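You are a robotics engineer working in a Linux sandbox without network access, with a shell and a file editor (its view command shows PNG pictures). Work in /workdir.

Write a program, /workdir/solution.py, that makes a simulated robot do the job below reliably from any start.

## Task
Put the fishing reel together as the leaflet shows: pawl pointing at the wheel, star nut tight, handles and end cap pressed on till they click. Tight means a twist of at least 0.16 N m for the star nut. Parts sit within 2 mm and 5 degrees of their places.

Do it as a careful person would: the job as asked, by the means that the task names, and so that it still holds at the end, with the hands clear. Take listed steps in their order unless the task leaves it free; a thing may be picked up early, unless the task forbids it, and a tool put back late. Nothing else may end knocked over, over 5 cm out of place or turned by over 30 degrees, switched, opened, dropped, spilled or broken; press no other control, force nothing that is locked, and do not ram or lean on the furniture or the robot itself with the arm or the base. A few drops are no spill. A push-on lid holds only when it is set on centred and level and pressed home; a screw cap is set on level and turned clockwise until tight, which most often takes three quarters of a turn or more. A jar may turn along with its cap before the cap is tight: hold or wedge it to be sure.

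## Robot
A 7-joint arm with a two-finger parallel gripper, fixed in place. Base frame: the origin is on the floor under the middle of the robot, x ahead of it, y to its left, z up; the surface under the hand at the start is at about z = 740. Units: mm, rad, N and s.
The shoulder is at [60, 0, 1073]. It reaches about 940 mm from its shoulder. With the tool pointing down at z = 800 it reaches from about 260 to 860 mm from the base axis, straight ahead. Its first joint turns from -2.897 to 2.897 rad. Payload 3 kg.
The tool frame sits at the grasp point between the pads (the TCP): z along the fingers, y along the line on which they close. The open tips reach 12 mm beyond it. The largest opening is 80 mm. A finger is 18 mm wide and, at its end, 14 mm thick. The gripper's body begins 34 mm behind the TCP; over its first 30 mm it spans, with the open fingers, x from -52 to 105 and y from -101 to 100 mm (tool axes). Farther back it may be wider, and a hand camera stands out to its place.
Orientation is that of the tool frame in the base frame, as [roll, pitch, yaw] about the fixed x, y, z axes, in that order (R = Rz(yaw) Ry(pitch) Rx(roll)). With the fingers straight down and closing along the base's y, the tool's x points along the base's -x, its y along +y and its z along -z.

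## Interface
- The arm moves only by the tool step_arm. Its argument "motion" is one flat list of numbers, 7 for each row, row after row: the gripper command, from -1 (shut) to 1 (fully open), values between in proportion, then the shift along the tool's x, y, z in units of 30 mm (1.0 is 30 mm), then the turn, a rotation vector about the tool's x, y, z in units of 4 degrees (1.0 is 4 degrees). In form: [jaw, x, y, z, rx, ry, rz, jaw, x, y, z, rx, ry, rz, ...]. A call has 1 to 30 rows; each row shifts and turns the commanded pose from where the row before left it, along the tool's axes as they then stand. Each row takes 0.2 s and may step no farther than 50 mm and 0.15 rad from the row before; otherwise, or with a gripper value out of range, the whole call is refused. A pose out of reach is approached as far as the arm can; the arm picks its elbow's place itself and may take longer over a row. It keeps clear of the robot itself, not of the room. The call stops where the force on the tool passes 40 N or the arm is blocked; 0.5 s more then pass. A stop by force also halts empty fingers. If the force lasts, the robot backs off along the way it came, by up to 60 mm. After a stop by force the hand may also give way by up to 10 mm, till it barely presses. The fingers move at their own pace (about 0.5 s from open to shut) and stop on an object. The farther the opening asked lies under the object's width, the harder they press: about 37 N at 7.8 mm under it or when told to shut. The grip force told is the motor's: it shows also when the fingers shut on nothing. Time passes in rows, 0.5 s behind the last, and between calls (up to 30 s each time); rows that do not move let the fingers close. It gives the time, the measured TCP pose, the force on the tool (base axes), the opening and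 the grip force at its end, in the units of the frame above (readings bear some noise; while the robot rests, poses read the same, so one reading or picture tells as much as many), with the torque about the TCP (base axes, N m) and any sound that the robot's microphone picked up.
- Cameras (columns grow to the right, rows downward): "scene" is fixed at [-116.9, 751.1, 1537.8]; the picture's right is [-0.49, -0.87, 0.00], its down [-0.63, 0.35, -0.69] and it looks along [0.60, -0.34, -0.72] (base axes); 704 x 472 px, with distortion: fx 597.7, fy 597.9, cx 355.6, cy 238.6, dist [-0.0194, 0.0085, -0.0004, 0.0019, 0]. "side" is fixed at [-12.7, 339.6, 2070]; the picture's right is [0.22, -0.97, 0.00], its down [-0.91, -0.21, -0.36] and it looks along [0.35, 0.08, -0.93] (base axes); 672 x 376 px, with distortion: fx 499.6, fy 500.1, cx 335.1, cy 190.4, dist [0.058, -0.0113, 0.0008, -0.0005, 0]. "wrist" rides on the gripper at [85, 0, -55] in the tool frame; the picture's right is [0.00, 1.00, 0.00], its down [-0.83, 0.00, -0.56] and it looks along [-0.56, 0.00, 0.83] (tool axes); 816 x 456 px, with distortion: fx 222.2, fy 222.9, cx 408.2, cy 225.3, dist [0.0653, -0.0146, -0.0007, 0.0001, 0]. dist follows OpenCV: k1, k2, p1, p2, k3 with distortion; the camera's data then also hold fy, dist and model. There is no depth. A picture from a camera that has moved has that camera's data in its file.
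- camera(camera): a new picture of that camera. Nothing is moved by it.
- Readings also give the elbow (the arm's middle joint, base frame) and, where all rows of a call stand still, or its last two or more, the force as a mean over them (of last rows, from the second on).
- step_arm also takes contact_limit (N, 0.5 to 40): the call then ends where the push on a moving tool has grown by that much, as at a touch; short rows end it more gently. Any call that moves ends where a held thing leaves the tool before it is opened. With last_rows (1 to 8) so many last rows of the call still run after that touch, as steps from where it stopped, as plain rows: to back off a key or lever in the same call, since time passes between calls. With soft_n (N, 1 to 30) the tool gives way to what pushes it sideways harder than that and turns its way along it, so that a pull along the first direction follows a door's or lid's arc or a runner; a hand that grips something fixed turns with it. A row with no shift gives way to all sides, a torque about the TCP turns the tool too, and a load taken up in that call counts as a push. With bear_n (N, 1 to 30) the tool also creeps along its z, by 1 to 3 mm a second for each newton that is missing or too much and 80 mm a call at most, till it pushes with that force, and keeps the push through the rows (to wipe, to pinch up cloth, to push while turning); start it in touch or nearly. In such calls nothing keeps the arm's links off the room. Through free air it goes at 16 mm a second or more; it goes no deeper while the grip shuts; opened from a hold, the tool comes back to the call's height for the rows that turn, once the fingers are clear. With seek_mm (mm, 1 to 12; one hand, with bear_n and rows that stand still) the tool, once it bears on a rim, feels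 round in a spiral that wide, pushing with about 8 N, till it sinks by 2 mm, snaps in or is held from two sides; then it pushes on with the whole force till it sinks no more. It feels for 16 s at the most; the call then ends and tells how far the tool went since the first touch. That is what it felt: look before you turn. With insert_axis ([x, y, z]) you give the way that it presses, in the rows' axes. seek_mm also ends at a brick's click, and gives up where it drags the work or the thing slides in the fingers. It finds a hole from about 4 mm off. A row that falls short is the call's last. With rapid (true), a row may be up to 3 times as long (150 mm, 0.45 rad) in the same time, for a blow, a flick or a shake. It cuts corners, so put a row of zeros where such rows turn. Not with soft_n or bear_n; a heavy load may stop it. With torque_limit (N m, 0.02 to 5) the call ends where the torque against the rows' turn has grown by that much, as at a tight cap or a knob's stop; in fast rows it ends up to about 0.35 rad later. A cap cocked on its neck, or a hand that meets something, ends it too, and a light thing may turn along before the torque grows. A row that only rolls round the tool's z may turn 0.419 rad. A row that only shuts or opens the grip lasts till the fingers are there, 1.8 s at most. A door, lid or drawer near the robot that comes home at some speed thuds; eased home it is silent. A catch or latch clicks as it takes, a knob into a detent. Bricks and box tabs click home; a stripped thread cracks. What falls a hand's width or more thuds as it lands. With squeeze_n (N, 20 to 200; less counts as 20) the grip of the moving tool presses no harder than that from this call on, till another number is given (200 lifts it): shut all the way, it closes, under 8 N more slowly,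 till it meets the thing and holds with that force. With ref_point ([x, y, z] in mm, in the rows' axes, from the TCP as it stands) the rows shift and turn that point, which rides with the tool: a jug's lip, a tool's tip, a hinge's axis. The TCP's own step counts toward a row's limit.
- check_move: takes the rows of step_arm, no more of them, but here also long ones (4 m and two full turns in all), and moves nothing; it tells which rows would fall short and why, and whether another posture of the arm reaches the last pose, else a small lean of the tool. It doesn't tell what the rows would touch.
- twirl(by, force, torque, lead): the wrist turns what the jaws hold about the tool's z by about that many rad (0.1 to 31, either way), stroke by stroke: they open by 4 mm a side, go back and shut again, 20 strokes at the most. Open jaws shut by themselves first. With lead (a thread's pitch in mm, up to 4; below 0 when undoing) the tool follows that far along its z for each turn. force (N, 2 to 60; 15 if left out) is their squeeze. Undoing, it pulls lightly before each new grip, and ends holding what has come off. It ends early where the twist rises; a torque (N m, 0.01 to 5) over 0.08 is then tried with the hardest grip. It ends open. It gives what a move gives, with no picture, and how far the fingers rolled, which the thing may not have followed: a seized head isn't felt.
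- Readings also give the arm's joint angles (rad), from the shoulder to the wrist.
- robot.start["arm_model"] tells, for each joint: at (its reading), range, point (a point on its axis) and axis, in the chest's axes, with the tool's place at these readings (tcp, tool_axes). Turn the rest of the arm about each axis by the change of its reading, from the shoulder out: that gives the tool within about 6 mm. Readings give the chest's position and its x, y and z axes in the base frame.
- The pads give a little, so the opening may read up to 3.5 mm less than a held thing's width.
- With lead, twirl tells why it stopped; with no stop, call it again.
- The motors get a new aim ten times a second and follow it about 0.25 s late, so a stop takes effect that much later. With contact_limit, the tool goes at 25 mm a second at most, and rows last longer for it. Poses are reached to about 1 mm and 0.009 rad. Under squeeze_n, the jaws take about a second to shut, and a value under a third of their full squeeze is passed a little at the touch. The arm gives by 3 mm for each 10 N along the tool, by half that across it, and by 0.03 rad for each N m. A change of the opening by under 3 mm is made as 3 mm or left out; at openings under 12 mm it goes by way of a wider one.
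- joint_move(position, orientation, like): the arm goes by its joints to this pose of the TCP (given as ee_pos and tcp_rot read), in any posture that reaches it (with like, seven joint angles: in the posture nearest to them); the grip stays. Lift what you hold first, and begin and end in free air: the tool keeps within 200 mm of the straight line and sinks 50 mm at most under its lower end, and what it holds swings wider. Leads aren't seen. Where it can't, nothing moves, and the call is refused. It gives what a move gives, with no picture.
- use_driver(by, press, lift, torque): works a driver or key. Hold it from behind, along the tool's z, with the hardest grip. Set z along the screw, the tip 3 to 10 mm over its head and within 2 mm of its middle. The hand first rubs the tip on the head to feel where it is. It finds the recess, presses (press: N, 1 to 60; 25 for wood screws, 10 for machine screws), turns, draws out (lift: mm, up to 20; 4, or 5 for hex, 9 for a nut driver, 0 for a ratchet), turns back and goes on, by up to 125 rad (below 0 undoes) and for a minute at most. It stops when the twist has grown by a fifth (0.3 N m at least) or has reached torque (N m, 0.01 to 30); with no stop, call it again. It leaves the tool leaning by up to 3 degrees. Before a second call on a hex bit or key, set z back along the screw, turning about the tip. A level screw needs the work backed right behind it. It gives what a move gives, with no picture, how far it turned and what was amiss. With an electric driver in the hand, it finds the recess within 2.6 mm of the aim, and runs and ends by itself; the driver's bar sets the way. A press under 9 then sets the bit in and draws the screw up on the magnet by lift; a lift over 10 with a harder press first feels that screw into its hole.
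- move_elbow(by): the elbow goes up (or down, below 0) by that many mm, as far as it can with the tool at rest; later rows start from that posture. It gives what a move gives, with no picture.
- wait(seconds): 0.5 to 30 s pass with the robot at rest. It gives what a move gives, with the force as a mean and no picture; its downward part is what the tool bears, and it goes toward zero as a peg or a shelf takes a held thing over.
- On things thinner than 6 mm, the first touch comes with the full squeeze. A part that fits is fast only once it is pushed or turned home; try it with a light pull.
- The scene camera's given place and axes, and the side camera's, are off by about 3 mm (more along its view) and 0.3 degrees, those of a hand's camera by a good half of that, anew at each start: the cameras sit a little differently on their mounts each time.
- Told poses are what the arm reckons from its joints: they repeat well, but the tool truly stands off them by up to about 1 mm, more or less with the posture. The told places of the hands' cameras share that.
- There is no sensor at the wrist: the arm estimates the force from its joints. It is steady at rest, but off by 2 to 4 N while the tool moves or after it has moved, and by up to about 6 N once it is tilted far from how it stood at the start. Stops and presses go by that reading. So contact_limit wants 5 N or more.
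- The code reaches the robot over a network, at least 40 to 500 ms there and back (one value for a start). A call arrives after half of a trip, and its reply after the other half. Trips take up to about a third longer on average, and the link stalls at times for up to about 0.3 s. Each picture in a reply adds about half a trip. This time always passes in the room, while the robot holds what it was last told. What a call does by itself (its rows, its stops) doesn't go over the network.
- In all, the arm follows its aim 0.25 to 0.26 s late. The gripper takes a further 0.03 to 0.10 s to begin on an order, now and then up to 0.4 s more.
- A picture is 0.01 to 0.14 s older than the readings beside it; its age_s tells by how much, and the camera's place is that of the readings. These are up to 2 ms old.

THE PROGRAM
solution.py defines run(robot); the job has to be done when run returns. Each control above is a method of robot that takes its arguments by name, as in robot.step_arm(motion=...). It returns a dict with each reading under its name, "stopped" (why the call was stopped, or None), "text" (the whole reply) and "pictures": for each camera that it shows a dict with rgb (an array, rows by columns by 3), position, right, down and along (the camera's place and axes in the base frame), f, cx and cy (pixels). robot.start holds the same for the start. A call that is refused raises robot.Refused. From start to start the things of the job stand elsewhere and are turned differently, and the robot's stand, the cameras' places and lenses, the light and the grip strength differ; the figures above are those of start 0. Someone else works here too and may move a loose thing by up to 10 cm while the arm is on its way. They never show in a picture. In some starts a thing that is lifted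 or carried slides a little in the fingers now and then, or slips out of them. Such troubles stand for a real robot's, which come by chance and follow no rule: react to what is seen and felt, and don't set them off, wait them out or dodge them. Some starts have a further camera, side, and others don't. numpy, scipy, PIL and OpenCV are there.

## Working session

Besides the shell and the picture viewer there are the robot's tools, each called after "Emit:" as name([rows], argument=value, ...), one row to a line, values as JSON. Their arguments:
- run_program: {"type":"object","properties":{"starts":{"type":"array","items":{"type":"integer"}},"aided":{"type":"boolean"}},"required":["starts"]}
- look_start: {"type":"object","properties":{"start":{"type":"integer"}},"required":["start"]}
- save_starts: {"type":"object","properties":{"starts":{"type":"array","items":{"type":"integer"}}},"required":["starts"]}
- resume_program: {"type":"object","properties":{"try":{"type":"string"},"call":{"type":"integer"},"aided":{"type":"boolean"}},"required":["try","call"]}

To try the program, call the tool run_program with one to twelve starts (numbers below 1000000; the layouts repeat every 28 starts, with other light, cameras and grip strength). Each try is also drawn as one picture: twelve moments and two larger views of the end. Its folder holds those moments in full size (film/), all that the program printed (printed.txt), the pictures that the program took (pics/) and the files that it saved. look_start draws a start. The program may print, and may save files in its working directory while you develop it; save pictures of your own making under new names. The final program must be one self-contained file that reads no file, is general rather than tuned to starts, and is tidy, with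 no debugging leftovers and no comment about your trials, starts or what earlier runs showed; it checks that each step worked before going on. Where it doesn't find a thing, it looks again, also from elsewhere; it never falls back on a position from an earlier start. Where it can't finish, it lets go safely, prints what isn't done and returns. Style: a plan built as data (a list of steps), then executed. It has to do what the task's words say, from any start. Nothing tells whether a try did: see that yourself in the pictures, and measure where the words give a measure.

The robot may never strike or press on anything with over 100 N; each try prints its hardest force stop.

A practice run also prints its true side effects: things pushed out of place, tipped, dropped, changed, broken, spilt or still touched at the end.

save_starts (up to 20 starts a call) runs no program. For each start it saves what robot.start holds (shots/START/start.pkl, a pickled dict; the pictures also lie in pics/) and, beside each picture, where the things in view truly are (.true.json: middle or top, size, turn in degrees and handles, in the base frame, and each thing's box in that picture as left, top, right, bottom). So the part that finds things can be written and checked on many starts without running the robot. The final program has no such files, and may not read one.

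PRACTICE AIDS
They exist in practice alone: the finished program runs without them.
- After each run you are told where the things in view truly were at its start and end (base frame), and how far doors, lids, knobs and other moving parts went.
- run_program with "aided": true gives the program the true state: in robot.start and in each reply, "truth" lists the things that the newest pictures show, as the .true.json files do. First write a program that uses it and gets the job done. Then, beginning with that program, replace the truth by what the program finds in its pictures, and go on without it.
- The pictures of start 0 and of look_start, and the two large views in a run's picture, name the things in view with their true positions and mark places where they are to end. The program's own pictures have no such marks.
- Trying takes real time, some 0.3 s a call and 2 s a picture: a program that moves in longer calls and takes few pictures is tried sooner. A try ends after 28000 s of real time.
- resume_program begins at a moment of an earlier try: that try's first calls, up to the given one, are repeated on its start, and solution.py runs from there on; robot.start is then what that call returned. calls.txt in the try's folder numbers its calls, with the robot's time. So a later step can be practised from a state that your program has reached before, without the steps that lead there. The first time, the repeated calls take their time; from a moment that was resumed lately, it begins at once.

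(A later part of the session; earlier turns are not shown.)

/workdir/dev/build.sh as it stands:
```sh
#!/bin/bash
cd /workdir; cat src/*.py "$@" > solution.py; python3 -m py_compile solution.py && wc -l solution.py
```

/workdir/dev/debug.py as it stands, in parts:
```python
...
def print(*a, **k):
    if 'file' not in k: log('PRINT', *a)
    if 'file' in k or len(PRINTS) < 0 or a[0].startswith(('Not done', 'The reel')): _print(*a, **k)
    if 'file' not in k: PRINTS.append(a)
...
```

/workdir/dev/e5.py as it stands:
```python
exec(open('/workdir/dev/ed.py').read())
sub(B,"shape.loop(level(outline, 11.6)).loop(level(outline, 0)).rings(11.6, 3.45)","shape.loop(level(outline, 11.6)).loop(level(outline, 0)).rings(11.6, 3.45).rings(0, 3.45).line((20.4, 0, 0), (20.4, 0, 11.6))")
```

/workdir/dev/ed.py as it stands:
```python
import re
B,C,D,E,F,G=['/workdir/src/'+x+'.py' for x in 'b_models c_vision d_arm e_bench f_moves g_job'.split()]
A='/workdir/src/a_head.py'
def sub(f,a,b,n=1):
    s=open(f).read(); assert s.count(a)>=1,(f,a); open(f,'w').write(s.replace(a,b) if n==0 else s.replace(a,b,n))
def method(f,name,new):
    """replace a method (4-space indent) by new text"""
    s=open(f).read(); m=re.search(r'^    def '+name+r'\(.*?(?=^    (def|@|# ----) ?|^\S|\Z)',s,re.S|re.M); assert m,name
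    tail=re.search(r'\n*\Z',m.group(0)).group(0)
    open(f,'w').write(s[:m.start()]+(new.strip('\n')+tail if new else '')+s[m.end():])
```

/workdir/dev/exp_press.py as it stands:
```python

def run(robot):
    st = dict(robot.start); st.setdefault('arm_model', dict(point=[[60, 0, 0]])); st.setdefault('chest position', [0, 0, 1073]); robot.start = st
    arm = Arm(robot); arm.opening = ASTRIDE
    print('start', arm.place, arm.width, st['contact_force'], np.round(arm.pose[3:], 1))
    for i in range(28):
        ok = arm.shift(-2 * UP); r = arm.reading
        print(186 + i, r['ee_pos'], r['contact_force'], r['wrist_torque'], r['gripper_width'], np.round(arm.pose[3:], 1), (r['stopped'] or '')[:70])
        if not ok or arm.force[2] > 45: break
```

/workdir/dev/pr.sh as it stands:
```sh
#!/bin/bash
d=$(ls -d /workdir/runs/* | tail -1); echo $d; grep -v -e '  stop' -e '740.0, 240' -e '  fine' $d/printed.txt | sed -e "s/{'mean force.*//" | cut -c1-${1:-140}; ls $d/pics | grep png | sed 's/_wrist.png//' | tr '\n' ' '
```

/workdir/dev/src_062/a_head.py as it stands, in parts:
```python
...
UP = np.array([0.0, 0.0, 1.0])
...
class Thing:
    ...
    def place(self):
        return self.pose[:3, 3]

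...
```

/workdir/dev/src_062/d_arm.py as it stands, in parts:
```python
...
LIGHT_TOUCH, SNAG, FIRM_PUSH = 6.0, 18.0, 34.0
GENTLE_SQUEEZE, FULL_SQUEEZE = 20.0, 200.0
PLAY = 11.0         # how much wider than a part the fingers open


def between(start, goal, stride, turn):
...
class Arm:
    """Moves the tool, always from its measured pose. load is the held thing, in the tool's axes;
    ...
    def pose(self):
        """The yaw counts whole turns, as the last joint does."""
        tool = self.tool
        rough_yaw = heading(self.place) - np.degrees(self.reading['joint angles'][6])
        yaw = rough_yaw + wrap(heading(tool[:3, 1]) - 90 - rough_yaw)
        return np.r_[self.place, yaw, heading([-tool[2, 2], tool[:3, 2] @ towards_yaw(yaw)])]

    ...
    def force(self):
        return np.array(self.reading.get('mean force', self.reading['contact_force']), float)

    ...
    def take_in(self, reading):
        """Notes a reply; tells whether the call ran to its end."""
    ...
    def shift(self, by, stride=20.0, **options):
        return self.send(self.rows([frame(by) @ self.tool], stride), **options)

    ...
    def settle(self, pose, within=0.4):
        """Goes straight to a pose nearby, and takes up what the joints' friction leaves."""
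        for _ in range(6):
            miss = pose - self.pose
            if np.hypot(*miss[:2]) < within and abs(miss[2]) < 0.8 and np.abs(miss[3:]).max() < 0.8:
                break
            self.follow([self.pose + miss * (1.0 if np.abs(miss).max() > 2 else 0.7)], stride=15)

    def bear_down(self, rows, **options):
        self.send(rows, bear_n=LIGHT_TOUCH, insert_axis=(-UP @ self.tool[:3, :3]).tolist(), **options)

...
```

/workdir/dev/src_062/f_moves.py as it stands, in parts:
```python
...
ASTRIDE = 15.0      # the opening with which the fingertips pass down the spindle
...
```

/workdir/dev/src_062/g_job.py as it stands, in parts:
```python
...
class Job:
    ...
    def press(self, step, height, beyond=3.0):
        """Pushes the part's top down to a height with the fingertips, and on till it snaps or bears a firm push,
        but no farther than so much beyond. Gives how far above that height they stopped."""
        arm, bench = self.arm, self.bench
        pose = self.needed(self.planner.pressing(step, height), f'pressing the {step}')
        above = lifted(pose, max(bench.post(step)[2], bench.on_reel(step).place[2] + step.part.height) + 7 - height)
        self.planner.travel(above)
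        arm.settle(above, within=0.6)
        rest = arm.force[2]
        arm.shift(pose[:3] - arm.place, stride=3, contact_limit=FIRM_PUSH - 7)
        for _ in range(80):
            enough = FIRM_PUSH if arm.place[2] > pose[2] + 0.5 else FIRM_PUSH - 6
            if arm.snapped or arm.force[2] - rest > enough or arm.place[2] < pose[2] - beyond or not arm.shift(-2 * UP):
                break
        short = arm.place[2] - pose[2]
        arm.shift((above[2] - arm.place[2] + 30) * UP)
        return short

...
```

```bash
cd /workdir && sed -i 's/range(28)/range(3)/; s/186 + i/212 + i/' dev/exp_press.py && dev/build.sh dev/exp_press.py && grep -h -A14 "plan pressing" runs/061_start20[3-9]/log.txt runs/061_start21*/log.txt | grep -B1 "pressed" | grep step_ | cut -c1-110 | head -50
```

```text
1998 solution.py
102 p19 178s    step_ [651.3 120.2 859.1] F [-0.1 -0.4 18.3] w 14.5   
115 p19 199s    step_ [654.8 117.3 812.6] F [-2.3 -3.4 33.9] w 14.5   
208 p33 349s    step_ [650.6 121.6 854.3] F [-6.5 -2.2 32.4] w 15.0   
351 p55 726s    step_ [649.1  63.8 866. ] F [ 0.2 -4.  17.5] w 0.0  ['heard: snap'] 
432 p69 863s    step_ [651.8 176.2 865.5] F [ 1.   0.8 17.5] w 0.0  ['heard: snap'] 
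467 p75 908s    step_ [649.7 120.2 902.6] F [-0.5 -1.3  5.2] w 0.0  ['heard: snap'] 
103 p20 165s    step_ [587.8 475.1 860.8] F [-5.1 -4.6 22.8] w 15.2   
117 p20 186s    step_ [590.  475.4 813.2] F [-5.7 -3.6 33.7] w 16.2   
177 p28 280s    step_ [588.  474.3 854.7] F [-13.6 -10.4  33.2] w 15.2   
314 p48 632s    step_ [626.5 434.8 866.5] F [-1.5 -2.2 13.9] w 0.0  ['heard: snap'] 
394 p62 741s    step_ [548.  514.1 865.7] F [-3.5  0.5 19.7] w 0.0  ['heard: snap'] 
436 p68 786s    step_ [585.8 474.7 901.7] F [-6.  -4.5 22.6] w 0.0  ['heard: snap'] 
124 p22 240s    step_ [700.6  19.6 861.2] F [-9.5  0.5 23.5] w 14.8   
138 p22 265s    step_ [704.5  24.6 813.2] F [-3.4  3.5 33.7] w 15.3   
368 p55 823s    step_ [700.4 -35.7 865.9] F [-1.4 -0.5 12.4] w 0.0  ['heard: snap'] 
412 p62 894s    step_ [700.4  75.6 865.8] F [-1.3  3.3 12.6] w 0.0  ['heard: snap'] 
451 p68 954s    step_ [700.2  19.7 901.6] F [-4.6 -0.2 16.6] w 0.0  ['heard: snap'] 
113 p22 195s    step_ [482.3 579.5 858.4] F [-3.2 -1.1 16.4] w 15.5   
127 p22 217s    step_ [487.  578.7 812.8] F [-6.4  1.5 31.2] w 15.8   
193 p30 321s    step_ [482.6 580.  854.7] F [ -6.3 -10.3  29.5] w 15.5   
307 p48 651s    step_ [522.1 540.  865.6] F [-1.  -5.6 18.2] w 0.0  ['heard: snap'] 
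356 p57 717s    step_ [444.  618.5 866.3] F [-3.1  1.7  9.5] w 0.0  ['heard: snap'] 
396 p63 767s    step_ [482.  578.8 901.6] F [-3.8 -5.9 14. ] w 0.0  ['heard: snap'] 
 97 p19 175s    step_ [649.2  20.4 854.4] F [-6.7 -1.2 14.9] w 14.7   
110 p19 196s    step_ [653.8  22.2 812.3] F [-2.9  0.7 32. ] w 14.7   
177 p27 309s    step_ [649.6  20.5 854.1] F [-12.    1.6  30.6] w 15.1   
319 p47 693s    step_ [654.8 -36.3 865.3] F [-1.6 -4.1 15.7] w 0.0  ['heard: snap'] 
379 p56 786s    step_ [649.5  75.6 865.4] F [-3.6  3.3 16.9] w 0.0  ['heard: snap'] 
419 p62 846s    step_ [649.   20.6 901.3] F [-7.9 -0.8 14.8] w 0.0  ['heard: snap'] 
118 p22 192s    step_ [700.9  19.9 857.5] F [-7.4 -0.2 19.6] w 15.1   
136 p22 217s    step_ [704.8  23.3 813.2] F [-0.1 -0.3 32.6] w 15.3   
223 p33 356s    step_ [701.5  19.6 854.9] F [-12.3  -1.1  30.9] w 15.1   
370 p53 730s    step_ [702.3 -35.7 866.6] F [-0.7 -3.5 13.1] w 0.0  ['heard: snap'] 
418 p60 794s    step_ [702.   75.  866.4] F [ 0.5 -0.7 14.2] w 0.0  ['heard: snap'] 
454 p66 842s    step_ [700.8  19.6 902.1] F [-7.8 -1.3 23.1] w 0.0  ['heard: snap'] 
122 p21 190s    step_ [650.5 -31.4 854.6] F [-3.   1.9 14.5] w 15.5   
135 p21 209s    step_ [653.9 -30.6 812.7] F [-2.6 -3.7 27.2] w 15.2   
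244 p32 371s    step_ [649.8 -31.2 854.3] F [-8.6  2.  31.6] w 14.9   
379 p53 710s    step_ [650.2 -87.2 865.9] F [-0.1 -2.1  8.4] w 0.0  ['heard: snap'] 
426 p60 768s    step_ [652.   24.8 865.8] F [-1.   3.6 17. ] w 0.0  ['heard: snap'] 
480 p68 831s    step_ [648.5 -31.2 901.2] F [-7.7  1.1 18.1] w 0.0  ['heard: snap'] 
100 p20 161s    step_ [699.8  70.  860.4] F [-8.6  0.9 22. ] w 15.4   
115 p20 183s    step_ [703.9  68.2 812.7] F [-2.9 -1.7 32.8] w 15.4   
347 p50 657s    step_ [699.5  15.5 866.2] F [-5.8 -0.6 15.1] w 0.0  ['heard: snap'] 
390 p57 717s    step_ [701.6 125.4 866.3] F [-4.4  0.8 14.6] w 0.0  ['heard: snap'] 
437 p63 769s    step_ [700.2  69.7 901.4] F [-13.5  -3.2  27.3] w 0.0  ['heard: snap'] 
102 p19 165s    step_ [700.  -79.8 856.2] F [-8.  -0.6 17.8] w 15.1   
115 p19 184s    step_ [704.  -75.8 812.6] F [-7.5 -1.1 33. ] w 15.1   
205 p28 319s    step_ [700.5 -80.4 854.2] F [-11.9   1.2  30.7] w 14.6   
335 p48 654s    step_ [ 699.1 -135.4  865.5] F [ 0.1 -2.2 18. ] w 0.0  ['heard: snap'] 
```

Emit:
resume_program(try="runs/062_start215", call=211)

```text
start 215: the program ran to its end; ended at 372 s after 1 calls; force stops 1, the hardest at 100 N; side effects: rl bearing1 is still touched; picture: runs/068_start215/film.png
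truly, at the start (base frame, mm): toothed click wheel middle [423.0, 573.0, 745.0], turned -63.0 degrees; ball bearing middle [389.0, 728.0, 759.0], turned -45.0 degrees; wooden spool middle [720.0, 357.0, 763.0], turned -28.0 degrees; ball bearing middle [460.0, 658.0, 759.0], turned -45.0 degrees; leather drag washer middle [424.0, 693.0, 757.0], turned -45.0 degrees; black drag collar middle [257.0, 464.0, 744.0], turned -160.0 degrees; red pawl middle [369.0, 451.0, 746.0], turned 70.0 degrees; star nut middle [329.0, 594.0, 746.0], turned -75.0 degrees; brass end cap middle [432.0, 257.0, 749.0], turned -142.0 degrees; cream handle middle [612.0, 235.0, 751.0], turned -72.0 degrees; cream handle middle [635.0, 162.0, 751.0], turned -68.0 degrees
truly, at the end (base frame, mm): wooden spool middle [552.0, 509.0, 817.0], turned -44.0 degrees; ball bearing middle [552.0, 509.0, 838.0], turned -71.0 degrees; leather drag washer middle [424.0, 693.0, 757.0], turned -45.0 degrees; black drag collar middle [257.0, 464.0, 744.0], turned -160.0 degrees; star nut middle [329.0, 594.0, 746.0], turned -75.0 degrees; brass end cap middle [432.0, 257.0, 749.0], turned -142.0 degrees; cream handle middle [612.0, 235.0, 751.0], turned -72.0 degrees; cream handle middle [635.0, 162.0, 751.0], turned -68.0 degrees; reel leaflet middle [797.0, 635.0, 873.0], turned -44.0 degrees
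start [552.  508.9 854. ] 14.6 [-8.5, -8.1, 26.6] [50.   0.3]
212 [553.5, 510.8, 853.9] [-0.8, -1.6, 3.1] [0.06, -0.07, -0.01] 14.6 [50.   0.3] stopped in row 1: the force on the tool passed its limit at 100 N (the
```

```bash
cd /workdir && cat > dev/exp_press.py <<'EOF'

def run(robot):
    st = dict(robot.start); st.setdefault('arm_model', dict(point=[[60, 0, 0]])); st.setdefault('chest position', [0, 0, 1073]); robot.start = st
    arm = Arm(robot); arm.opening = ASTRIDE
    print('start', arm.place, arm.width, st['contact_force'], st['grip_force'])
    for i in range(14):
        ok = arm.shift(-0.4 * UP * (i > 1)); r = arm.reading
        print(i, r['ee_pos'], r['contact_force'], r['gripper_width'], r['grip_force'], (r['stopped'] or '')[:70])
        if not ok or arm.force[2] > 45: break
EOF
dev/build.sh dev/exp_press.py
```

```text
1998 solution.py
```

Emit:
resume_program(try="runs/062_start215", call=211)

```text
start 215: the program ran to its end; ended at 372 s after 1 calls; force stops 1, the hardest at 100 N; side effects: rl bearing1 is still touched; picture: runs/069_start215/film.png
truly, at the start (base frame, mm): toothed click wheel middle [423.0, 573.0, 745.0], turned -63.0 degrees; ball bearing middle [389.0, 728.0, 759.0], turned -45.0 degrees; wooden spool middle [720.0, 357.0, 763.0], turned -28.0 degrees; ball bearing middle [460.0, 658.0, 759.0], turned -45.0 degrees; leather drag washer middle [424.0, 693.0, 757.0], turned -45.0 degrees; black drag collar middle [257.0, 464.0, 744.0], turned -160.0 degrees; red pawl middle [369.0, 451.0, 746.0], turned 70.0 degrees; star nut middle [329.0, 594.0, 746.0], turned -75.0 degrees; brass end cap middle [432.0, 257.0, 749.0], turned -142.0 degrees; cream handle middle [612.0, 235.0, 751.0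], turned -72.0 degrees; cream handle middle [635.0, 162.0, 751.0], turned -68.0 degrees
truly, at the end (base frame, mm): wooden spool middle [552.0, 509.0, 817.0], turned -44.0 degrees; ball bearing middle [552.0, 509.0, 838.0], turned -71.0 degrees; leather drag washer middle [424.0, 693.0, 757.0], turned -45.0 degrees; black drag collar middle [257.0, 464.0, 744.0], turned -160.0 degrees; star nut middle [329.0, 594.0, 746.0], turned -75.0 degrees; brass end cap middle [432.0, 257.0, 749.0], turned -142.0 degrees; cream handle middle [612.0, 235.0, 751.0], turned -72.0 degrees; cream handle middle [635.0, 162.0, 751.0], turned -68.0 degrees; reel leaflet middle [797.0, 635.0, 873.0], turned -44.0 degrees
start [552.  508.9 854. ] 14.6 [-8.5, -8.1, 26.6] 0.0
0 [553.5, 510.8, 853.9] [-0.8, -1.6, 3.1] 14.6 0.2 stopped in row 1: the force on the tool passed its limit at 100 N (the
```

```bash
cd /workdir && cat > solution.py <<'EOF'
import numpy as np
def run(robot):
    s = robot.start
    print('start', s['ee_pos'], s['contact_force'], s['wrist_torque'], s['gripper_width'], s['joint angles'])
    for i in range(5):
        r = robot.wait(seconds=0.5)
        print(r['clock'], r['ee_pos'], r.get('mean force'), r['contact_force'], r['gripper_width'], r['stopped'], [l for l in r['text'].splitlines() if l.startswith('heard')])
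    print(r['joint angles'])
    robot.camera(camera='wrist')
    r = robot.step_arm(motion=[15/40-1,0,0,0,0,0,0]*3)
    print(r['clock'], r['ee_pos'], r['contact_force'], r['gripper_width'], r['stopped'])
EOF
```

```text
(no output)
```

Emit:
resume_program(try="runs/062_start215", call=211)

```text
start 215: the program ran to its end; ended at 379 s after 7 calls; force stops 1, the hardest at 100 N; side effects: rl bearing1 is still touched; picture: runs/070_start215/film.png
truly, at the start (base frame, mm): toothed click wheel middle [423.0, 573.0, 745.0], turned -63.0 degrees; ball bearing middle [389.0, 728.0, 759.0], turned -45.0 degrees; wooden spool middle [720.0, 357.0, 763.0], turned -28.0 degrees; ball bearing middle [460.0, 658.0, 759.0], turned -45.0 degrees; leather drag washer middle [424.0, 693.0, 757.0], turned -45.0 degrees; black drag collar middle [257.0, 464.0, 744.0], turned -160.0 degrees; red pawl middle [369.0, 451.0, 746.0], turned 70.0 degrees; star nut middle [329.0, 594.0, 746.0], turned -75.0 degrees; brass end cap middle [432.0, 257.0, 749.0], turned -142.0 degrees; cream handle middle [612.0, 235.0, 751.0], turned -72.0 degrees; cream handle middle [635.0, 162.0, 751.0], turned -68.0 degrees
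truly, at the end (base frame, mm): wooden spool middle [552.0, 509.0, 817.0], turned -45.0 degrees; ball bearing middle [552.0, 509.0, 838.0], turned -71.0 degrees; leather drag washer middle [424.0, 693.0, 757.0], turned -45.0 degrees; black drag collar middle [257.0, 464.0, 744.0], turned -160.0 degrees; star nut middle [329.0, 594.0, 746.0], turned -75.0 degrees; brass end cap middle [432.0, 257.0, 749.0], turned -142.0 degrees; cream handle middle [612.0, 235.0, 751.0], turned -72.0 degrees; cream handle middle [635.0, 162.0, 751.0], turned -68.0 degrees; reel leaflet middle [797.0, 635.0, 873.0], turned -44.0 degrees
start [552.0, 508.9, 854.0] [-8.5, -8.1, 26.6] [-0.22, 0.15, 0.1] 14.6 [0.525, 0.782, 0.34, 1.529, -0.307, 0.88, 0.098]
372.3 [553.5, 510.8, 853.9] [-4.88, -4.23, 21.33] [-0.8, -1.6, 3.1] 14.6 the force on the tool passed its limit at 100 N (the readings are from after the stop); the commanded pose is now the measured one []
373.5 [553.5, 510.8, 853.9] [-1.06, -1.33, 3.32] [-1.1, -1.3, 3.6] 14.6 None []
374.8 [553.5, 510.8, 853.9] [-1.06, -1.32, 3.34] [-1.1, -1.3, 3.3] 14.6 None []
376.1 [553.5, 510.8, 853.9] [-1.05, -1.34, 3.31] [-1.2, -1.2, 3.5] 14.6 None []
377.6 [553.5, 510.8, 853.9] [-1.12, -1.3, 3.32] [-1.1, -1.1, 3.2] 14.6 None []
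[0.527, 0.785, 0.34, 1.522, -0.307, 0.881, 0.098]
379.3 [553.5, 510.8, 853.9] [-1.0, -1.3, 3.4] 14.6 None
```

```bash
cd /workdir && grep -H "passed its limit" runs/*/log.txt runs/*/printed.txt 2>/dev/null | sed 's/runs\///; s/\/log.txt//; s/\/printed.txt//; s/the force on the tool passed its limit//; s/(the readings.*//; s/  */ /g' | cut -c1-130 | awk '{n=0; for(i=1;i<=NF;i++) if($i=="N") n=$(i-1); print n, $0}' | sort -n | awk '$1>42' | head -50; echo; grep -H "passed its limit" runs/*/log.txt | wc -l; ls runs/*/log.txt | wc -l
```

```text
43 019_start27:105 p22 144s step_ [739.9 239.9 766.4] F [ 3.5 3. -2. ] w 27.0 stopped in row 3: at 43 N 
43 050_start161:610 p127 1360s step_ [393.9 685.8 796.1] F [-2. -1.2 3.8] w 24.0 stopped in row 1: at 43 N 
44 006_start27: stop 200.6 p [647.3, 123.1, 805.0] F [0.5, 1.5, 0.2] T [0.07, 0.0, 0.05] w 60.3 0.0 stopped in row 4: at 44 N 
44 024_start23:387 p58 817s step_ [647.8 -94.4 867.4] F [-2.1 1. 6. ] w 20.0 stopped in row 1: at 44 N 
44 042_start109:1243 p357 3212s step_ [ 655.5 -280.3 796.3] F [-1.2 0. -0.2] w 29.1 stopped in row 14: at 44 N 
45 019_start27: 63 p14 91s step_ [740.4 139.9 766.9] F [3.5 3.1 0.8] w 27.0 stopped in row 3: at 45 N 
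45 024_start23:423 p62 882s step_ [649.9 -99.9 867.7] F [-0.9 2.4 -0.1] w 19.8 stopped in row 1: at 45 N 
45 036_start92: 49 p10 77s step_ [584.7 472.3 853.3] F [ 3. 4. -3.9] w 9.7 stopped in row 2: at 45 N 
45 042_start109:330 p81 885s step_ [680.8 196.1 767.7] F [-3. 1.3 4.6] w 29.1 stopped in row 1: at 45 N 
46 011_start27: stop 279.6 p [645.2, 119.6, 784.0] F [-2.2, 2.2, 2.1] T [-0.21, -0.15, -0.19] w 59.7 0.1 stopped in row 5: at 46 N 
46 024_start5:332 p53 715s step_ [744.3 60. 873.4] F [-0.5 -2.6 4.4] w 21.4 stopped in row 1: at 46 N 
46 036_start92: 43 p10 73s step_ [585.3 472.7 851.9] F [ 3.6 4.5 -2.6] w 9.7 stopped in row 2: at 46 N 
46 042_start117:179 p47 504s step_ [ 802.4 -126.9 797.8] F [0.5 1.2 0.3] w 29.1 stopped in row 2: at 46 N 
47 036_start92: 51 p10 78s step_ [584.5 472.1 853.7] F [ 3. 5.2 -3.5] w 9.7 stopped in row 2: at 47 N 
47 036_start92: 53 p10 80s step_ [584.4 471.9 853.8] F [ 3. 5.5 -3.4] w 9.7 stopped in row 2: at 47 N 
48 019_start27:107 p22 146s step_ [739.6 240. 766.6] F [ 1.7 3.5 -1.8] w 25.8 stopped in row 2: at 48 N 
48 019_start27:109 p22 147s step_ [739.2 240. 766.8] F [ 3.6 3.3 -3.5] w 24.9 stopped in row 3: at 48 N 
48 036_start92: 63 p10 87s step_ [581.1 469. 863.1] F [ 2.5 4.6 -4.2] w 9.6 stopped in row 2: at 48 N 
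48 042_start108:392 p94 1271s step_ [ 300. -665.6 797.1] F [ 1.5 2.2 -1.2] w 29.0 stopped in row 20: at 48 N 
49 019_start27: 67 p14 94s step_ [740.1 140. 766.8] F [4.1 3.4 1.1] w 25.2 stopped in row 3: at 49 N 
49 058_start198:stopped in row 2: at 49 N 
50 042_start108:472 p118 1542s step_ [ 275.8 -684.3 797.7] F [0.2 0.5 0.4] w 29.0 stopped in row 21: at 50 N 
51 036_start92: 39 p10 70s step_ [586.3 473.4 849.5] F [3.2 4.4 1.4] w 9.7 stopped in row 6: at 51 N 
51 036_start92: 61 p10 86s step_ [581.2 469.1 862.8] F [ 3.3 5.4 -3.9] w 9.6 stopped in row 2: at 51 N 
51 042_start108:402 p96 1300s step_ [ 299.7 -663.6 796.6] F [ 0.4 0.2 -0.2] w 28.7 stopped in row 20: at 51 N 
51 042_start109:1828 p520 4835s step_ [ 546.5 -313.8 781.8] F [-1.9 0.5 0.9] w 29.1 stopped in row 2: at 51 N 
54 036_start92: 45 p10 74s step_ [585.3 472.6 852. ] F [ 3.5 4.8 -3.5] w 9.7 stopped in row 2: at 54 N 
55 042_start117: 45 p10 81s step_ [739. 16.5 825. ] F [1. 1.7 0.3] w 28.9 stopped in row 6: at 55 N 
56 036_start92: 47 p10 76s step_ [584.8 472.3 853.3] F [ 2.1 3.5 -3.7] w 9.7 stopped in row 2: at 56 N 
56 036_start92: 55 p10 81s step_ [583.6 471.3 855.3] F [ 2.7 3.9 -3.2] w 9.7 stopped in row 2: at 56 N 
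56 042_start117: 47 p10 84s step_ [738.1 16. 824.2] F [ 0.7 0. -0.1] w 28.9 stopped in row 6: at 56 N 
57 036_start92: 57 p10 83s step_ [583.2 470.9 856.5] F [ 2.6 6.1 -3.5] w 9.6 stopped in row 2: at 57 N 
57 042_start117: 39 p10 71s step_ [738.8 17.1 825.4] F [ 0.7 -0.2 -0.9] w 28.9 stopped in row 6: at 57 N 
58 024_start23: 67 p14 126s step_ [ 700.3 -121.5 795.4] F [-4.3 1.3 -1. ] w 13.3 stopped in row 1: at 58 N 
59 019_start27: 65 p14 93s step_ [740.1 139.9 767. ] F [5.5 2. 1. ] w 26.4 stopped in row 2: at 59 N 
61 036_start92: 41 p10 71s step_ [585.4 472.7 851.7] F [0.8 1.1 0.9] w 9.7 stopped in row 2: at 61 N 
63 036_start92: 59 p10 84s step_ [581.2 469.1 862. ] F [-8.3 -5.6 9.7] w 9.6 stopped in row 2: at 63 N 
66 042_start108: 84 p18 213s step_ [ 360.2 -544.9 822.4] F [-1.2 1.3 1.2] w 29.0 stopped in row 6: at 66 N 
68 042_start117: 41 p10 74s step_ [737.6 16.6 824.2] F [ 1.8 0.3 -0.7] w 28.9 stopped in row 6: at 68 N 
100 066_start215:[553.6, 511.0, 854.1] [-0.8, -1.6, 3.1] 14.6 stopped in row 1: at 100 N 
100 068_start215:212 [553.5, 510.8, 853.9] [-0.8, -1.6, 3.1] [0.06, -0.07, -0.01] 14.6 [50. 0.3] stopped in row 1: at 100 N (the
100 069_start215:0 [553.5, 510.8, 853.9] [-0.8, -1.6, 3.1] 14.6 0.2 stopped in row 1: at 100 N (the
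100 070_start215:372.3 [553.5, 510.8, 853.9] [-4.88, -4.23, 21.33] [-0.8, -1.6, 3.1] 14.6 at 100 N 
125 045_start139: 89 p17 157s step_ [696.1 163.7 765.8] F [-1.8 -0.4 3.6] w 0.0 stopped in row 1: at 125 N 
152 029_start58:380 p68 632s step_ [447.8 517. 754.7] F [ 0.5 -1.7 1.8] w 0.0 stopped in row 1: at 152 N 
192 029_start58:342 p62 578s step_ [200. 598.5 754.7] F [-0.3 -1.2 1.3] w 0.0 stopped in row 1: at 192 N 
203 059_start198:stopped in row 2: at 203 N 

74
186
```

```bash
cd /workdir && grep -B5 -A2 "at 125 N" runs/045_start139/log.txt | cut -c1-170; echo; grep -B4 -A2 "at 192 N" runs/029_start58/log.txt | cut -c1-170; grep -n "def shut" -A6 runs/045_start139/solution.py; cat > dev/exp_press.py <<'EOF'

def run(robot):
    st = dict(robot.start); st.setdefault('arm_model', dict(point=[[60, 0, 0]])); st.setdefault('chest position', [0, 0, 1073]); robot.start = st
    arm = Arm(robot); arm.opening = ASTRIDE
    rng = np.random.default_rng(1)
    out = open('stress.txt', 'w')
    for cycle in range(48):
        relief = 0.1 * (cycle % 2)
        arm.shift((862 - arm.place[2]) * UP)
        arm.settle(np.r_[551.9 + rng.normal(0, .3), 508.8 + rng.normal(0, .3), 861, 50 + rng.normal(0, 10), 0], within=0.6)
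        rest = arm.force; at = arm.place; stop = ''
        arm.shift((855 - arm.place[2]) * UP, stride=3, contact_limit=27)
        for _ in range(20):
            push = arm.force - rest
            if push[2] > 25: break
            if not arm.shift(push * [relief, relief, 0] * (push[2] > 8) - 2 * UP): stop = arm.reading['stopped']; break
        F = arm.force - rest; p = arm.place
        if not stop:
            arm.take_in(robot.wait(seconds=8)); stop = arm.reading['stopped'] or ''
        print(cycle, relief, F.round(1), (p - at)[:2].round(1), '->', (arm.force - rest).round(1), (arm.place - p).round(1), stop[30:62], file=out, flush=True)
    arm.shift(40 * UP)
EOF
dev/build.sh dev/exp_press.py
```

```text
 84 p17 148s   measure pawl 1 0.78 [696.5 156.3 745.1] lean 88 ERR [-0.5 -0.7  0.1] tilt 90 dyaw 89
 84 p17 148s   plan grasp None (True,)
 84 p17 148s   plan grasp None (False,)
 84 p17 148s   plan tipping None 
 85 p17 148s   plan pinch [691.9 162.4 754.    0.    0. ] 
 89 p17 157s    step_ [696.1 163.7 765.8] F [-1.8 -0.4  3.6] w 0.0 stopped in row 1: the force on the tool passed its limit at 125 N (the readings are from after the stop
 90 p17 158s PRINT pawl on the pawl pin: the fingers did not close on the pawl
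 90 p17 158s   plan grasp None (True,)

335 p61 569s   measure washer 0.93 [199.7 598.9 742. ] lean 0 ERR [-0.3 -1.1  0. ] tilt 0
336 p61 569s   plan grasp [199.7 598.9 753.5  75.   -0. ] (True,)
338 p62 573s   measure washer 0.93 [199.5 598.6 742. ] lean 0 ERR [-0.5 -1.4  0. ] tilt 0
339 p62 573s   plan grasp [199.5 598.6 753.5  75.   -0. ] (True,)
342 p62 578s    step_ [200.  598.5 754.7] F [-0.3 -1.2  1.3] w 0.0 stopped in row 1: the force on the tool passed its limit at 192 N (the readings are from after the stop
343 p62 579s PRINT washer on the spindle: the fingers did not close on the washer
344 p62 579s   plan grasp [199.5 598.6 753.5  75.   -0. ] (True,)
2010 solution.py
```

Emit:
resume_program(try="runs/062_start215", call=210)

```text
start 215: the program crashed; ended at 637 s after 172 calls; force stops 1, the hardest at 40 N; side effects: rl bearing1 is still touched; picture: runs/071_start215/film.png
truly, at the start (base frame, mm): toothed click wheel middle [423.0, 573.0, 745.0], turned -63.0 degrees; ball bearing middle [389.0, 728.0, 759.0], turned -45.0 degrees; wooden spool middle [720.0, 357.0, 763.0], turned -28.0 degrees; ball bearing middle [460.0, 658.0, 759.0], turned -45.0 degrees; leather drag washer middle [424.0, 693.0, 757.0], turned -45.0 degrees; black drag collar middle [257.0, 464.0, 744.0], turned -160.0 degrees; red pawl middle [369.0, 451.0, 746.0], turned 70.0 degrees; star nut middle [329.0, 594.0, 746.0], turned -75.0 degrees; brass end cap middle [432.0, 257.0, 749.0], turned -142.0 degrees; cream handle middle [612.0, 235.0, 751.0], turned -72.0 degrees; cream handle middle [635.0, 162.0, 751.0], turned -68.0 degrees
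truly, at the end (base frame, mm): wooden spool middle [552.0, 509.0, 817.0], turned -44.0 degrees; ball bearing middle [552.0, 509.0, 838.0], turned -72.0 degrees; leather drag washer middle [424.0, 693.0, 757.0], turned -45.0 degrees; black drag collar middle [257.0, 464.0, 744.0], turned -160.0 degrees; star nut middle [329.0, 594.0, 746.0], turned -75.0 degrees; brass end cap middle [432.0, 257.0, 749.0], turned -142.0 degrees; cream handle middle [612.0, 235.0, 751.0], turned -72.0 degrees; cream handle middle [635.0, 162.0, 751.0], turned -68.0 degrees; reel leaflet middle [797.0, 635.0, 873.0], turned -44.0 degrees
Traceback (most recent call last):
  File "solution.py", line 1999, in run
    arm.settle(np.r_[551.9 + rng.normal(0, .3), 508.8 + rng.normal(0, .3), 861, 50 + rng.normal(0, 10), 0], within=0.6)
    ~~~~~~~~~~^^^^^^^^^^^^^^^^^^^^^^^^^^^^^^^^^^^^^^^^^^^^^^^^^^^^^^^^^^^^^^^^^^^^^^^^^^^^^^^^^^^^^^^^^^^^^^^^^^^^^^^^^
  File "solution.py", line 837, in settle
    self.follow([self.pose + miss * (1.0 if np.abs(miss).max() > 2 else 0.7)], stride=15)
    ~~~~~~~~~~~^^^^^^^^^^^^^^^^^^^^^^^^^^^^^^^^^^^^^^^^^^^^^^^^^^^^^^^^^^^^^^^^^^^^^^^^^^
  File "solution.py", line 814, in follow
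    raise Setback('the arm was stopped on its way')
<run_path>.Setback: the arm was stopped on its way
```

```bash
cd /workdir && cat runs/071_start215/stress.txt
```

```text
0 0.0 [-8.5 -8.9 26.7] [-0.4  0.1] -> [-8.4 -9.  26.8] [0.1 0.  0. ] 
1 0.1 [-4.  -2.7 26.9] [-0.3 -0.3] -> [-3.8 -3.  27.1] [0. 0. 0.] 
2 0.0 [-7.3 -7.8 25.4] [ 0.2 -0.3] -> [-7.3 -7.9 25.5] [ 0.   0.  -0.1] 
3 0.1 [-1.9 -2.5 25.2] [-0.2 -0.4] -> [-1.9 -2.5 25.3] [0.1 0.  0. ] 
4 0.0 [-8.6 -9.8 26.8] [0.5 0.3] -> [-8.6 -9.6 27.2] [0. 0. 0.] 
5 0.1 [-2.5 -3.1 25.6] [ 0.  -0.6] -> [-2.6 -3.  25.6] [ 0.   0.  -0.1] 
6 0.0 [-8.6 -9.1 27.7] [-0.1 -0.2] -> [-8.8 -9.1 27.7] [0. 0. 0.] 
7 0.1 [-4.1 -5.3 25.6] [ 0.3 -0.1] -> [-4.2 -5.4 25.8] [0. 0. 0.] 
8 0.0 [-9.2 -8.8 27.5] [ 0.2 -0.1] -> [-9.3 -8.7 27.6] [0. 0. 0.] 
9 0.1 [-4.4 -3.1 27.8] [-0.3 -0.2] -> [-4.4 -3.1 27.9] [0.1 0.  0. ] 
10 0.0 [-6.8 -8.6 27.2] [ 0.1 -0.1] -> [-7.  -8.7 27.1] [0. 0. 0.] 
11 0.1 [-2.6 -3.9 26.7] [-0.3 -0.2] -> [-2.8 -3.6 26.6] [ 0.   0.  -0.1] 
```

```bash
cd /workdir && cat > dev/exp_press.py <<'EOF'

def run(robot):
    st = dict(robot.start); st.setdefault('arm_model', dict(point=[[60, 0, 0]])); st.setdefault('chest position', [0, 0, 1073]); robot.start = st
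    arm = Arm(robot); arm.opening = ASTRIDE
    print('start', arm.place, st['contact_force'])
    for i in range(5):
        ok = arm.shift(-2 * UP * (arm.force[2] < 25)); r = arm.reading
        print(i, r['clock'], r['ee_pos'], r['contact_force'], (r['stopped'] or '')[:70])
        if not ok: break
EOF
dev/build.sh dev/exp_press.py
```

```text
1998 solution.py
```

Emit:
resume_program(try="runs/062_start215", call=210)

```text
start 215: the program ran to its end; ended at 372 s after 2 calls; force stops 1, the hardest at 100 N; side effects: rl bearing1 is still touched; picture: runs/072_start215/film.png
truly, at the start (base frame, mm): toothed click wheel middle [423.0, 573.0, 745.0], turned -63.0 degrees; ball bearing middle [389.0, 728.0, 759.0], turned -45.0 degrees; wooden spool middle [720.0, 357.0, 763.0], turned -28.0 degrees; ball bearing middle [460.0, 658.0, 759.0], turned -45.0 degrees; leather drag washer middle [424.0, 693.0, 757.0], turned -45.0 degrees; black drag collar middle [257.0, 464.0, 744.0], turned -160.0 degrees; red pawl middle [369.0, 451.0, 746.0], turned 70.0 degrees; star nut middle [329.0, 594.0, 746.0], turned -75.0 degrees; brass end cap middle [432.0, 257.0, 749.0], turned -142.0 degrees; cream handle middle [612.0, 235.0, 751.0], turned -72.0 degrees; cream handle middle [635.0, 162.0, 751.0], turned -68.0 degrees
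truly, at the end (base frame, mm): wooden spool middle [552.0, 509.0, 817.0], turned -44.0 degrees; ball bearing middle [552.0, 509.0, 838.0], turned -71.0 degrees; leather drag washer middle [424.0, 693.0, 757.0], turned -45.0 degrees; black drag collar middle [257.0, 464.0, 744.0], turned -160.0 degrees; star nut middle [329.0, 594.0, 746.0], turned -75.0 degrees; brass end cap middle [432.0, 257.0, 749.0], turned -142.0 degrees; cream handle middle [612.0, 235.0, 751.0], turned -72.0 degrees; cream handle middle [635.0, 162.0, 751.0], turned -68.0 degrees; reel leaflet middle [797.0, 635.0, 873.0], turned -44.0 degrees
start [551.9 508.9 854. ] [-7.7, -9.0, 23.5]
0 371.4 [552.0, 508.9, 854.0] [-8.5, -8.1, 26.6] 
1 372.3 [553.5, 510.8, 853.8] [-0.8, -1.6, 3.1] stopped in row 1: the force on the tool passed its limit at 100 N (the
```

```bash
cd /workdir && sed -i 's/arm.shift(-2 \* UP \* (arm.force\[2\] < 25))/arm.shift(arm.force * [0.1, 0.1, 0] - 2 * UP * (arm.force[2] < 29))/' dev/exp_press.py && dev/build.sh dev/exp_press.py
```

```text
1998 solution.py
```

Emit:
resume_program(try="runs/062_start215", call=210)

```text
start 215: the program ran to its end; ended at 375 s after 5 calls; force stops 0; side effects: rl bearing1 is still touched; picture: runs/073_start215/film.png
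truly, at the start (base frame, mm): toothed click wheel middle [423.0, 573.0, 745.0], turned -63.0 degrees; ball bearing middle [389.0, 728.0, 759.0], turned -45.0 degrees; wooden spool middle [720.0, 357.0, 763.0], turned -28.0 degrees; ball bearing middle [460.0, 658.0, 759.0], turned -45.0 degrees; leather drag washer middle [424.0, 693.0, 757.0], turned -45.0 degrees; black drag collar middle [257.0, 464.0, 744.0], turned -160.0 degrees; red pawl middle [369.0, 451.0, 746.0], turned 70.0 degrees; star nut middle [329.0, 594.0, 746.0], turned -75.0 degrees; brass end cap middle [432.0, 257.0, 749.0], turned -142.0 degrees; cream handle middle [612.0, 235.0, 751.0], turned -72.0 degrees; cream handle middle [635.0, 162.0, 751.0], turned -68.0 degrees
truly, at the end (base frame, mm): wooden spool middle [552.0, 509.0, 817.0], turned -44.0 degrees; ball bearing middle [552.0, 509.0, 838.0], turned -71.0 degrees; leather drag washer middle [424.0, 693.0, 757.0], turned -45.0 degrees; black drag collar middle [257.0, 464.0, 744.0], turned -160.0 degrees; star nut middle [329.0, 594.0, 746.0], turned -75.0 degrees; brass end cap middle [432.0, 257.0, 749.0], turned -142.0 degrees; cream handle middle [612.0, 235.0, 751.0], turned -72.0 degrees; cream handle middle [635.0, 162.0, 751.0], turned -68.0 degrees; reel leaflet middle [797.0, 635.0, 873.0], turned -44.0 degrees
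start [551.9 508.9 854. ] [-7.7, -9.0, 23.5]
0 371.4 [551.9, 508.9, 854.0] [-6.3, -7.3, 26.0] 
1 372.4 [551.9, 508.8, 854.0] [-4.1, -5.2, 28.0] 
2 373.4 [551.9, 508.8, 854.0] [-4.5, -3.9, 31.1] 
3 374.4 [551.9, 508.8, 854.0] [-2.2, -3.0, 30.9] 
4 375.3 [551.9, 508.8, 854.0] [-2.3, -2.9, 30.6]
```

```bash
cd /workdir && sed -i 's/arm.shift(arm.force .*29))/arm.shift(0 * UP)/' dev/exp_press.py && grep shift dev/exp_press.py && dev/build.sh dev/exp_press.py
```

```text
        ok = arm.shift(0 * UP); r = arm.reading
1998 solution.py
```

Emit:
resume_program(try="runs/062_start215", call=210)

```text
start 215: the program ran to its end; ended at 375 s after 5 calls; force stops 0; side effects: rl bearing1 is still touched; picture: runs/074_start215/film.png
truly, at the start (base frame, mm): toothed click wheel middle [423.0, 573.0, 745.0], turned -63.0 degrees; ball bearing middle [389.0, 728.0, 759.0], turned -45.0 degrees; wooden spool middle [720.0, 357.0, 763.0], turned -28.0 degrees; ball bearing middle [460.0, 658.0, 759.0], turned -45.0 degrees; leather drag washer middle [424.0, 693.0, 757.0], turned -45.0 degrees; black drag collar middle [257.0, 464.0, 744.0], turned -160.0 degrees; red pawl middle [369.0, 451.0, 746.0], turned 70.0 degrees; star nut middle [329.0, 594.0, 746.0], turned -75.0 degrees; brass end cap middle [432.0, 257.0, 749.0], turned -142.0 degrees; cream handle middle [612.0, 235.0, 751.0], turned -72.0 degrees; cream handle middle [635.0, 162.0, 751.0], turned -68.0 degrees
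truly, at the end (base frame, mm): wooden spool middle [552.0, 509.0, 818.0], turned -44.0 degrees; ball bearing middle [552.0, 509.0, 838.0], turned -71.0 degrees; leather drag washer middle [424.0, 693.0, 757.0], turned -45.0 degrees; black drag collar middle [257.0, 464.0, 744.0], turned -160.0 degrees; star nut middle [329.0, 594.0, 746.0], turned -75.0 degrees; brass end cap middle [432.0, 257.0, 749.0], turned -142.0 degrees; cream handle middle [612.0, 235.0, 751.0], turned -72.0 degrees; cream handle middle [635.0, 162.0, 751.0], turned -68.0 degrees; reel leaflet middle [797.0, 635.0, 873.0], turned -44.0 degrees
start [551.9 508.9 854. ] [-7.7, -9.0, 23.5]
0 371.4 [552.0, 508.9, 854.0] [-8.0, -8.9, 23.6] 
1 372.4 [552.0, 508.9, 854.0] [-7.8, -9.1, 23.5] 
2 373.4 [552.0, 508.9, 854.0] [-7.7, -9.0, 23.6] 
3 374.4 [552.0, 508.9, 854.0] [-7.9, -9.1, 23.8] 
4 375.3 [552.0, 508.9, 854.0] [-7.9, -9.0, 23.6]
```

```bash
cd /workdir && python3 - <<'EOF'
exec(open('dev/ed.py').read())
sub(G, """        rest = arm.force[2]
        arm.shift(pose[:3] - arm.place, stride=3, contact_limit=FIRM_PUSH - 7)
        for _ in range(80):
            enough = FIRM_PUSH if arm.place[2] > pose[2] + 0.5 else FIRM_PUSH - 6
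            if arm.snapped or arm.force[2] - rest > enough or arm.place[2] < pose[2] - beyond or not arm.shift(-2 * UP):
                break
""", """        rest = arm.force
        arm.shift(pose[:3] - arm.place, stride=3, contact_limit=FIRM_PUSH - 7)
        for _ in range(80):
            push, enough = arm.force - rest, FIRM_PUSH if arm.place[2] > pose[2] + 0.5 else FIRM_PUSH - 6
            if arm.snapped or push[2] > enough or arm.place[2] < pose[2] - beyond or not arm.push_on(push):
                break
""")
sub(D, """    def bear_down(self""", """    def push_on(self, push):
        \"\"\"Presses down a little farther. It yields to the sideways part of the push so far, to keep that straight.\"\"\"
        return self.shift(push * [GIVE, GIVE, 0] * (push[2] > LIGHT_TOUCH) - 2 * UP)

    def bear_down(self""")
sub(D, """PLAY = 11.0         # how much wider than a part the fingers open
""", """PLAY = 11.0         # how much wider than a part the fingers open
GIVE = 0.1          # mm for each newton: somewhat less than the arm bends sideways
""")
EOF
dev/build.sh dev/debug.py
```

```text
2086 solution.py
```

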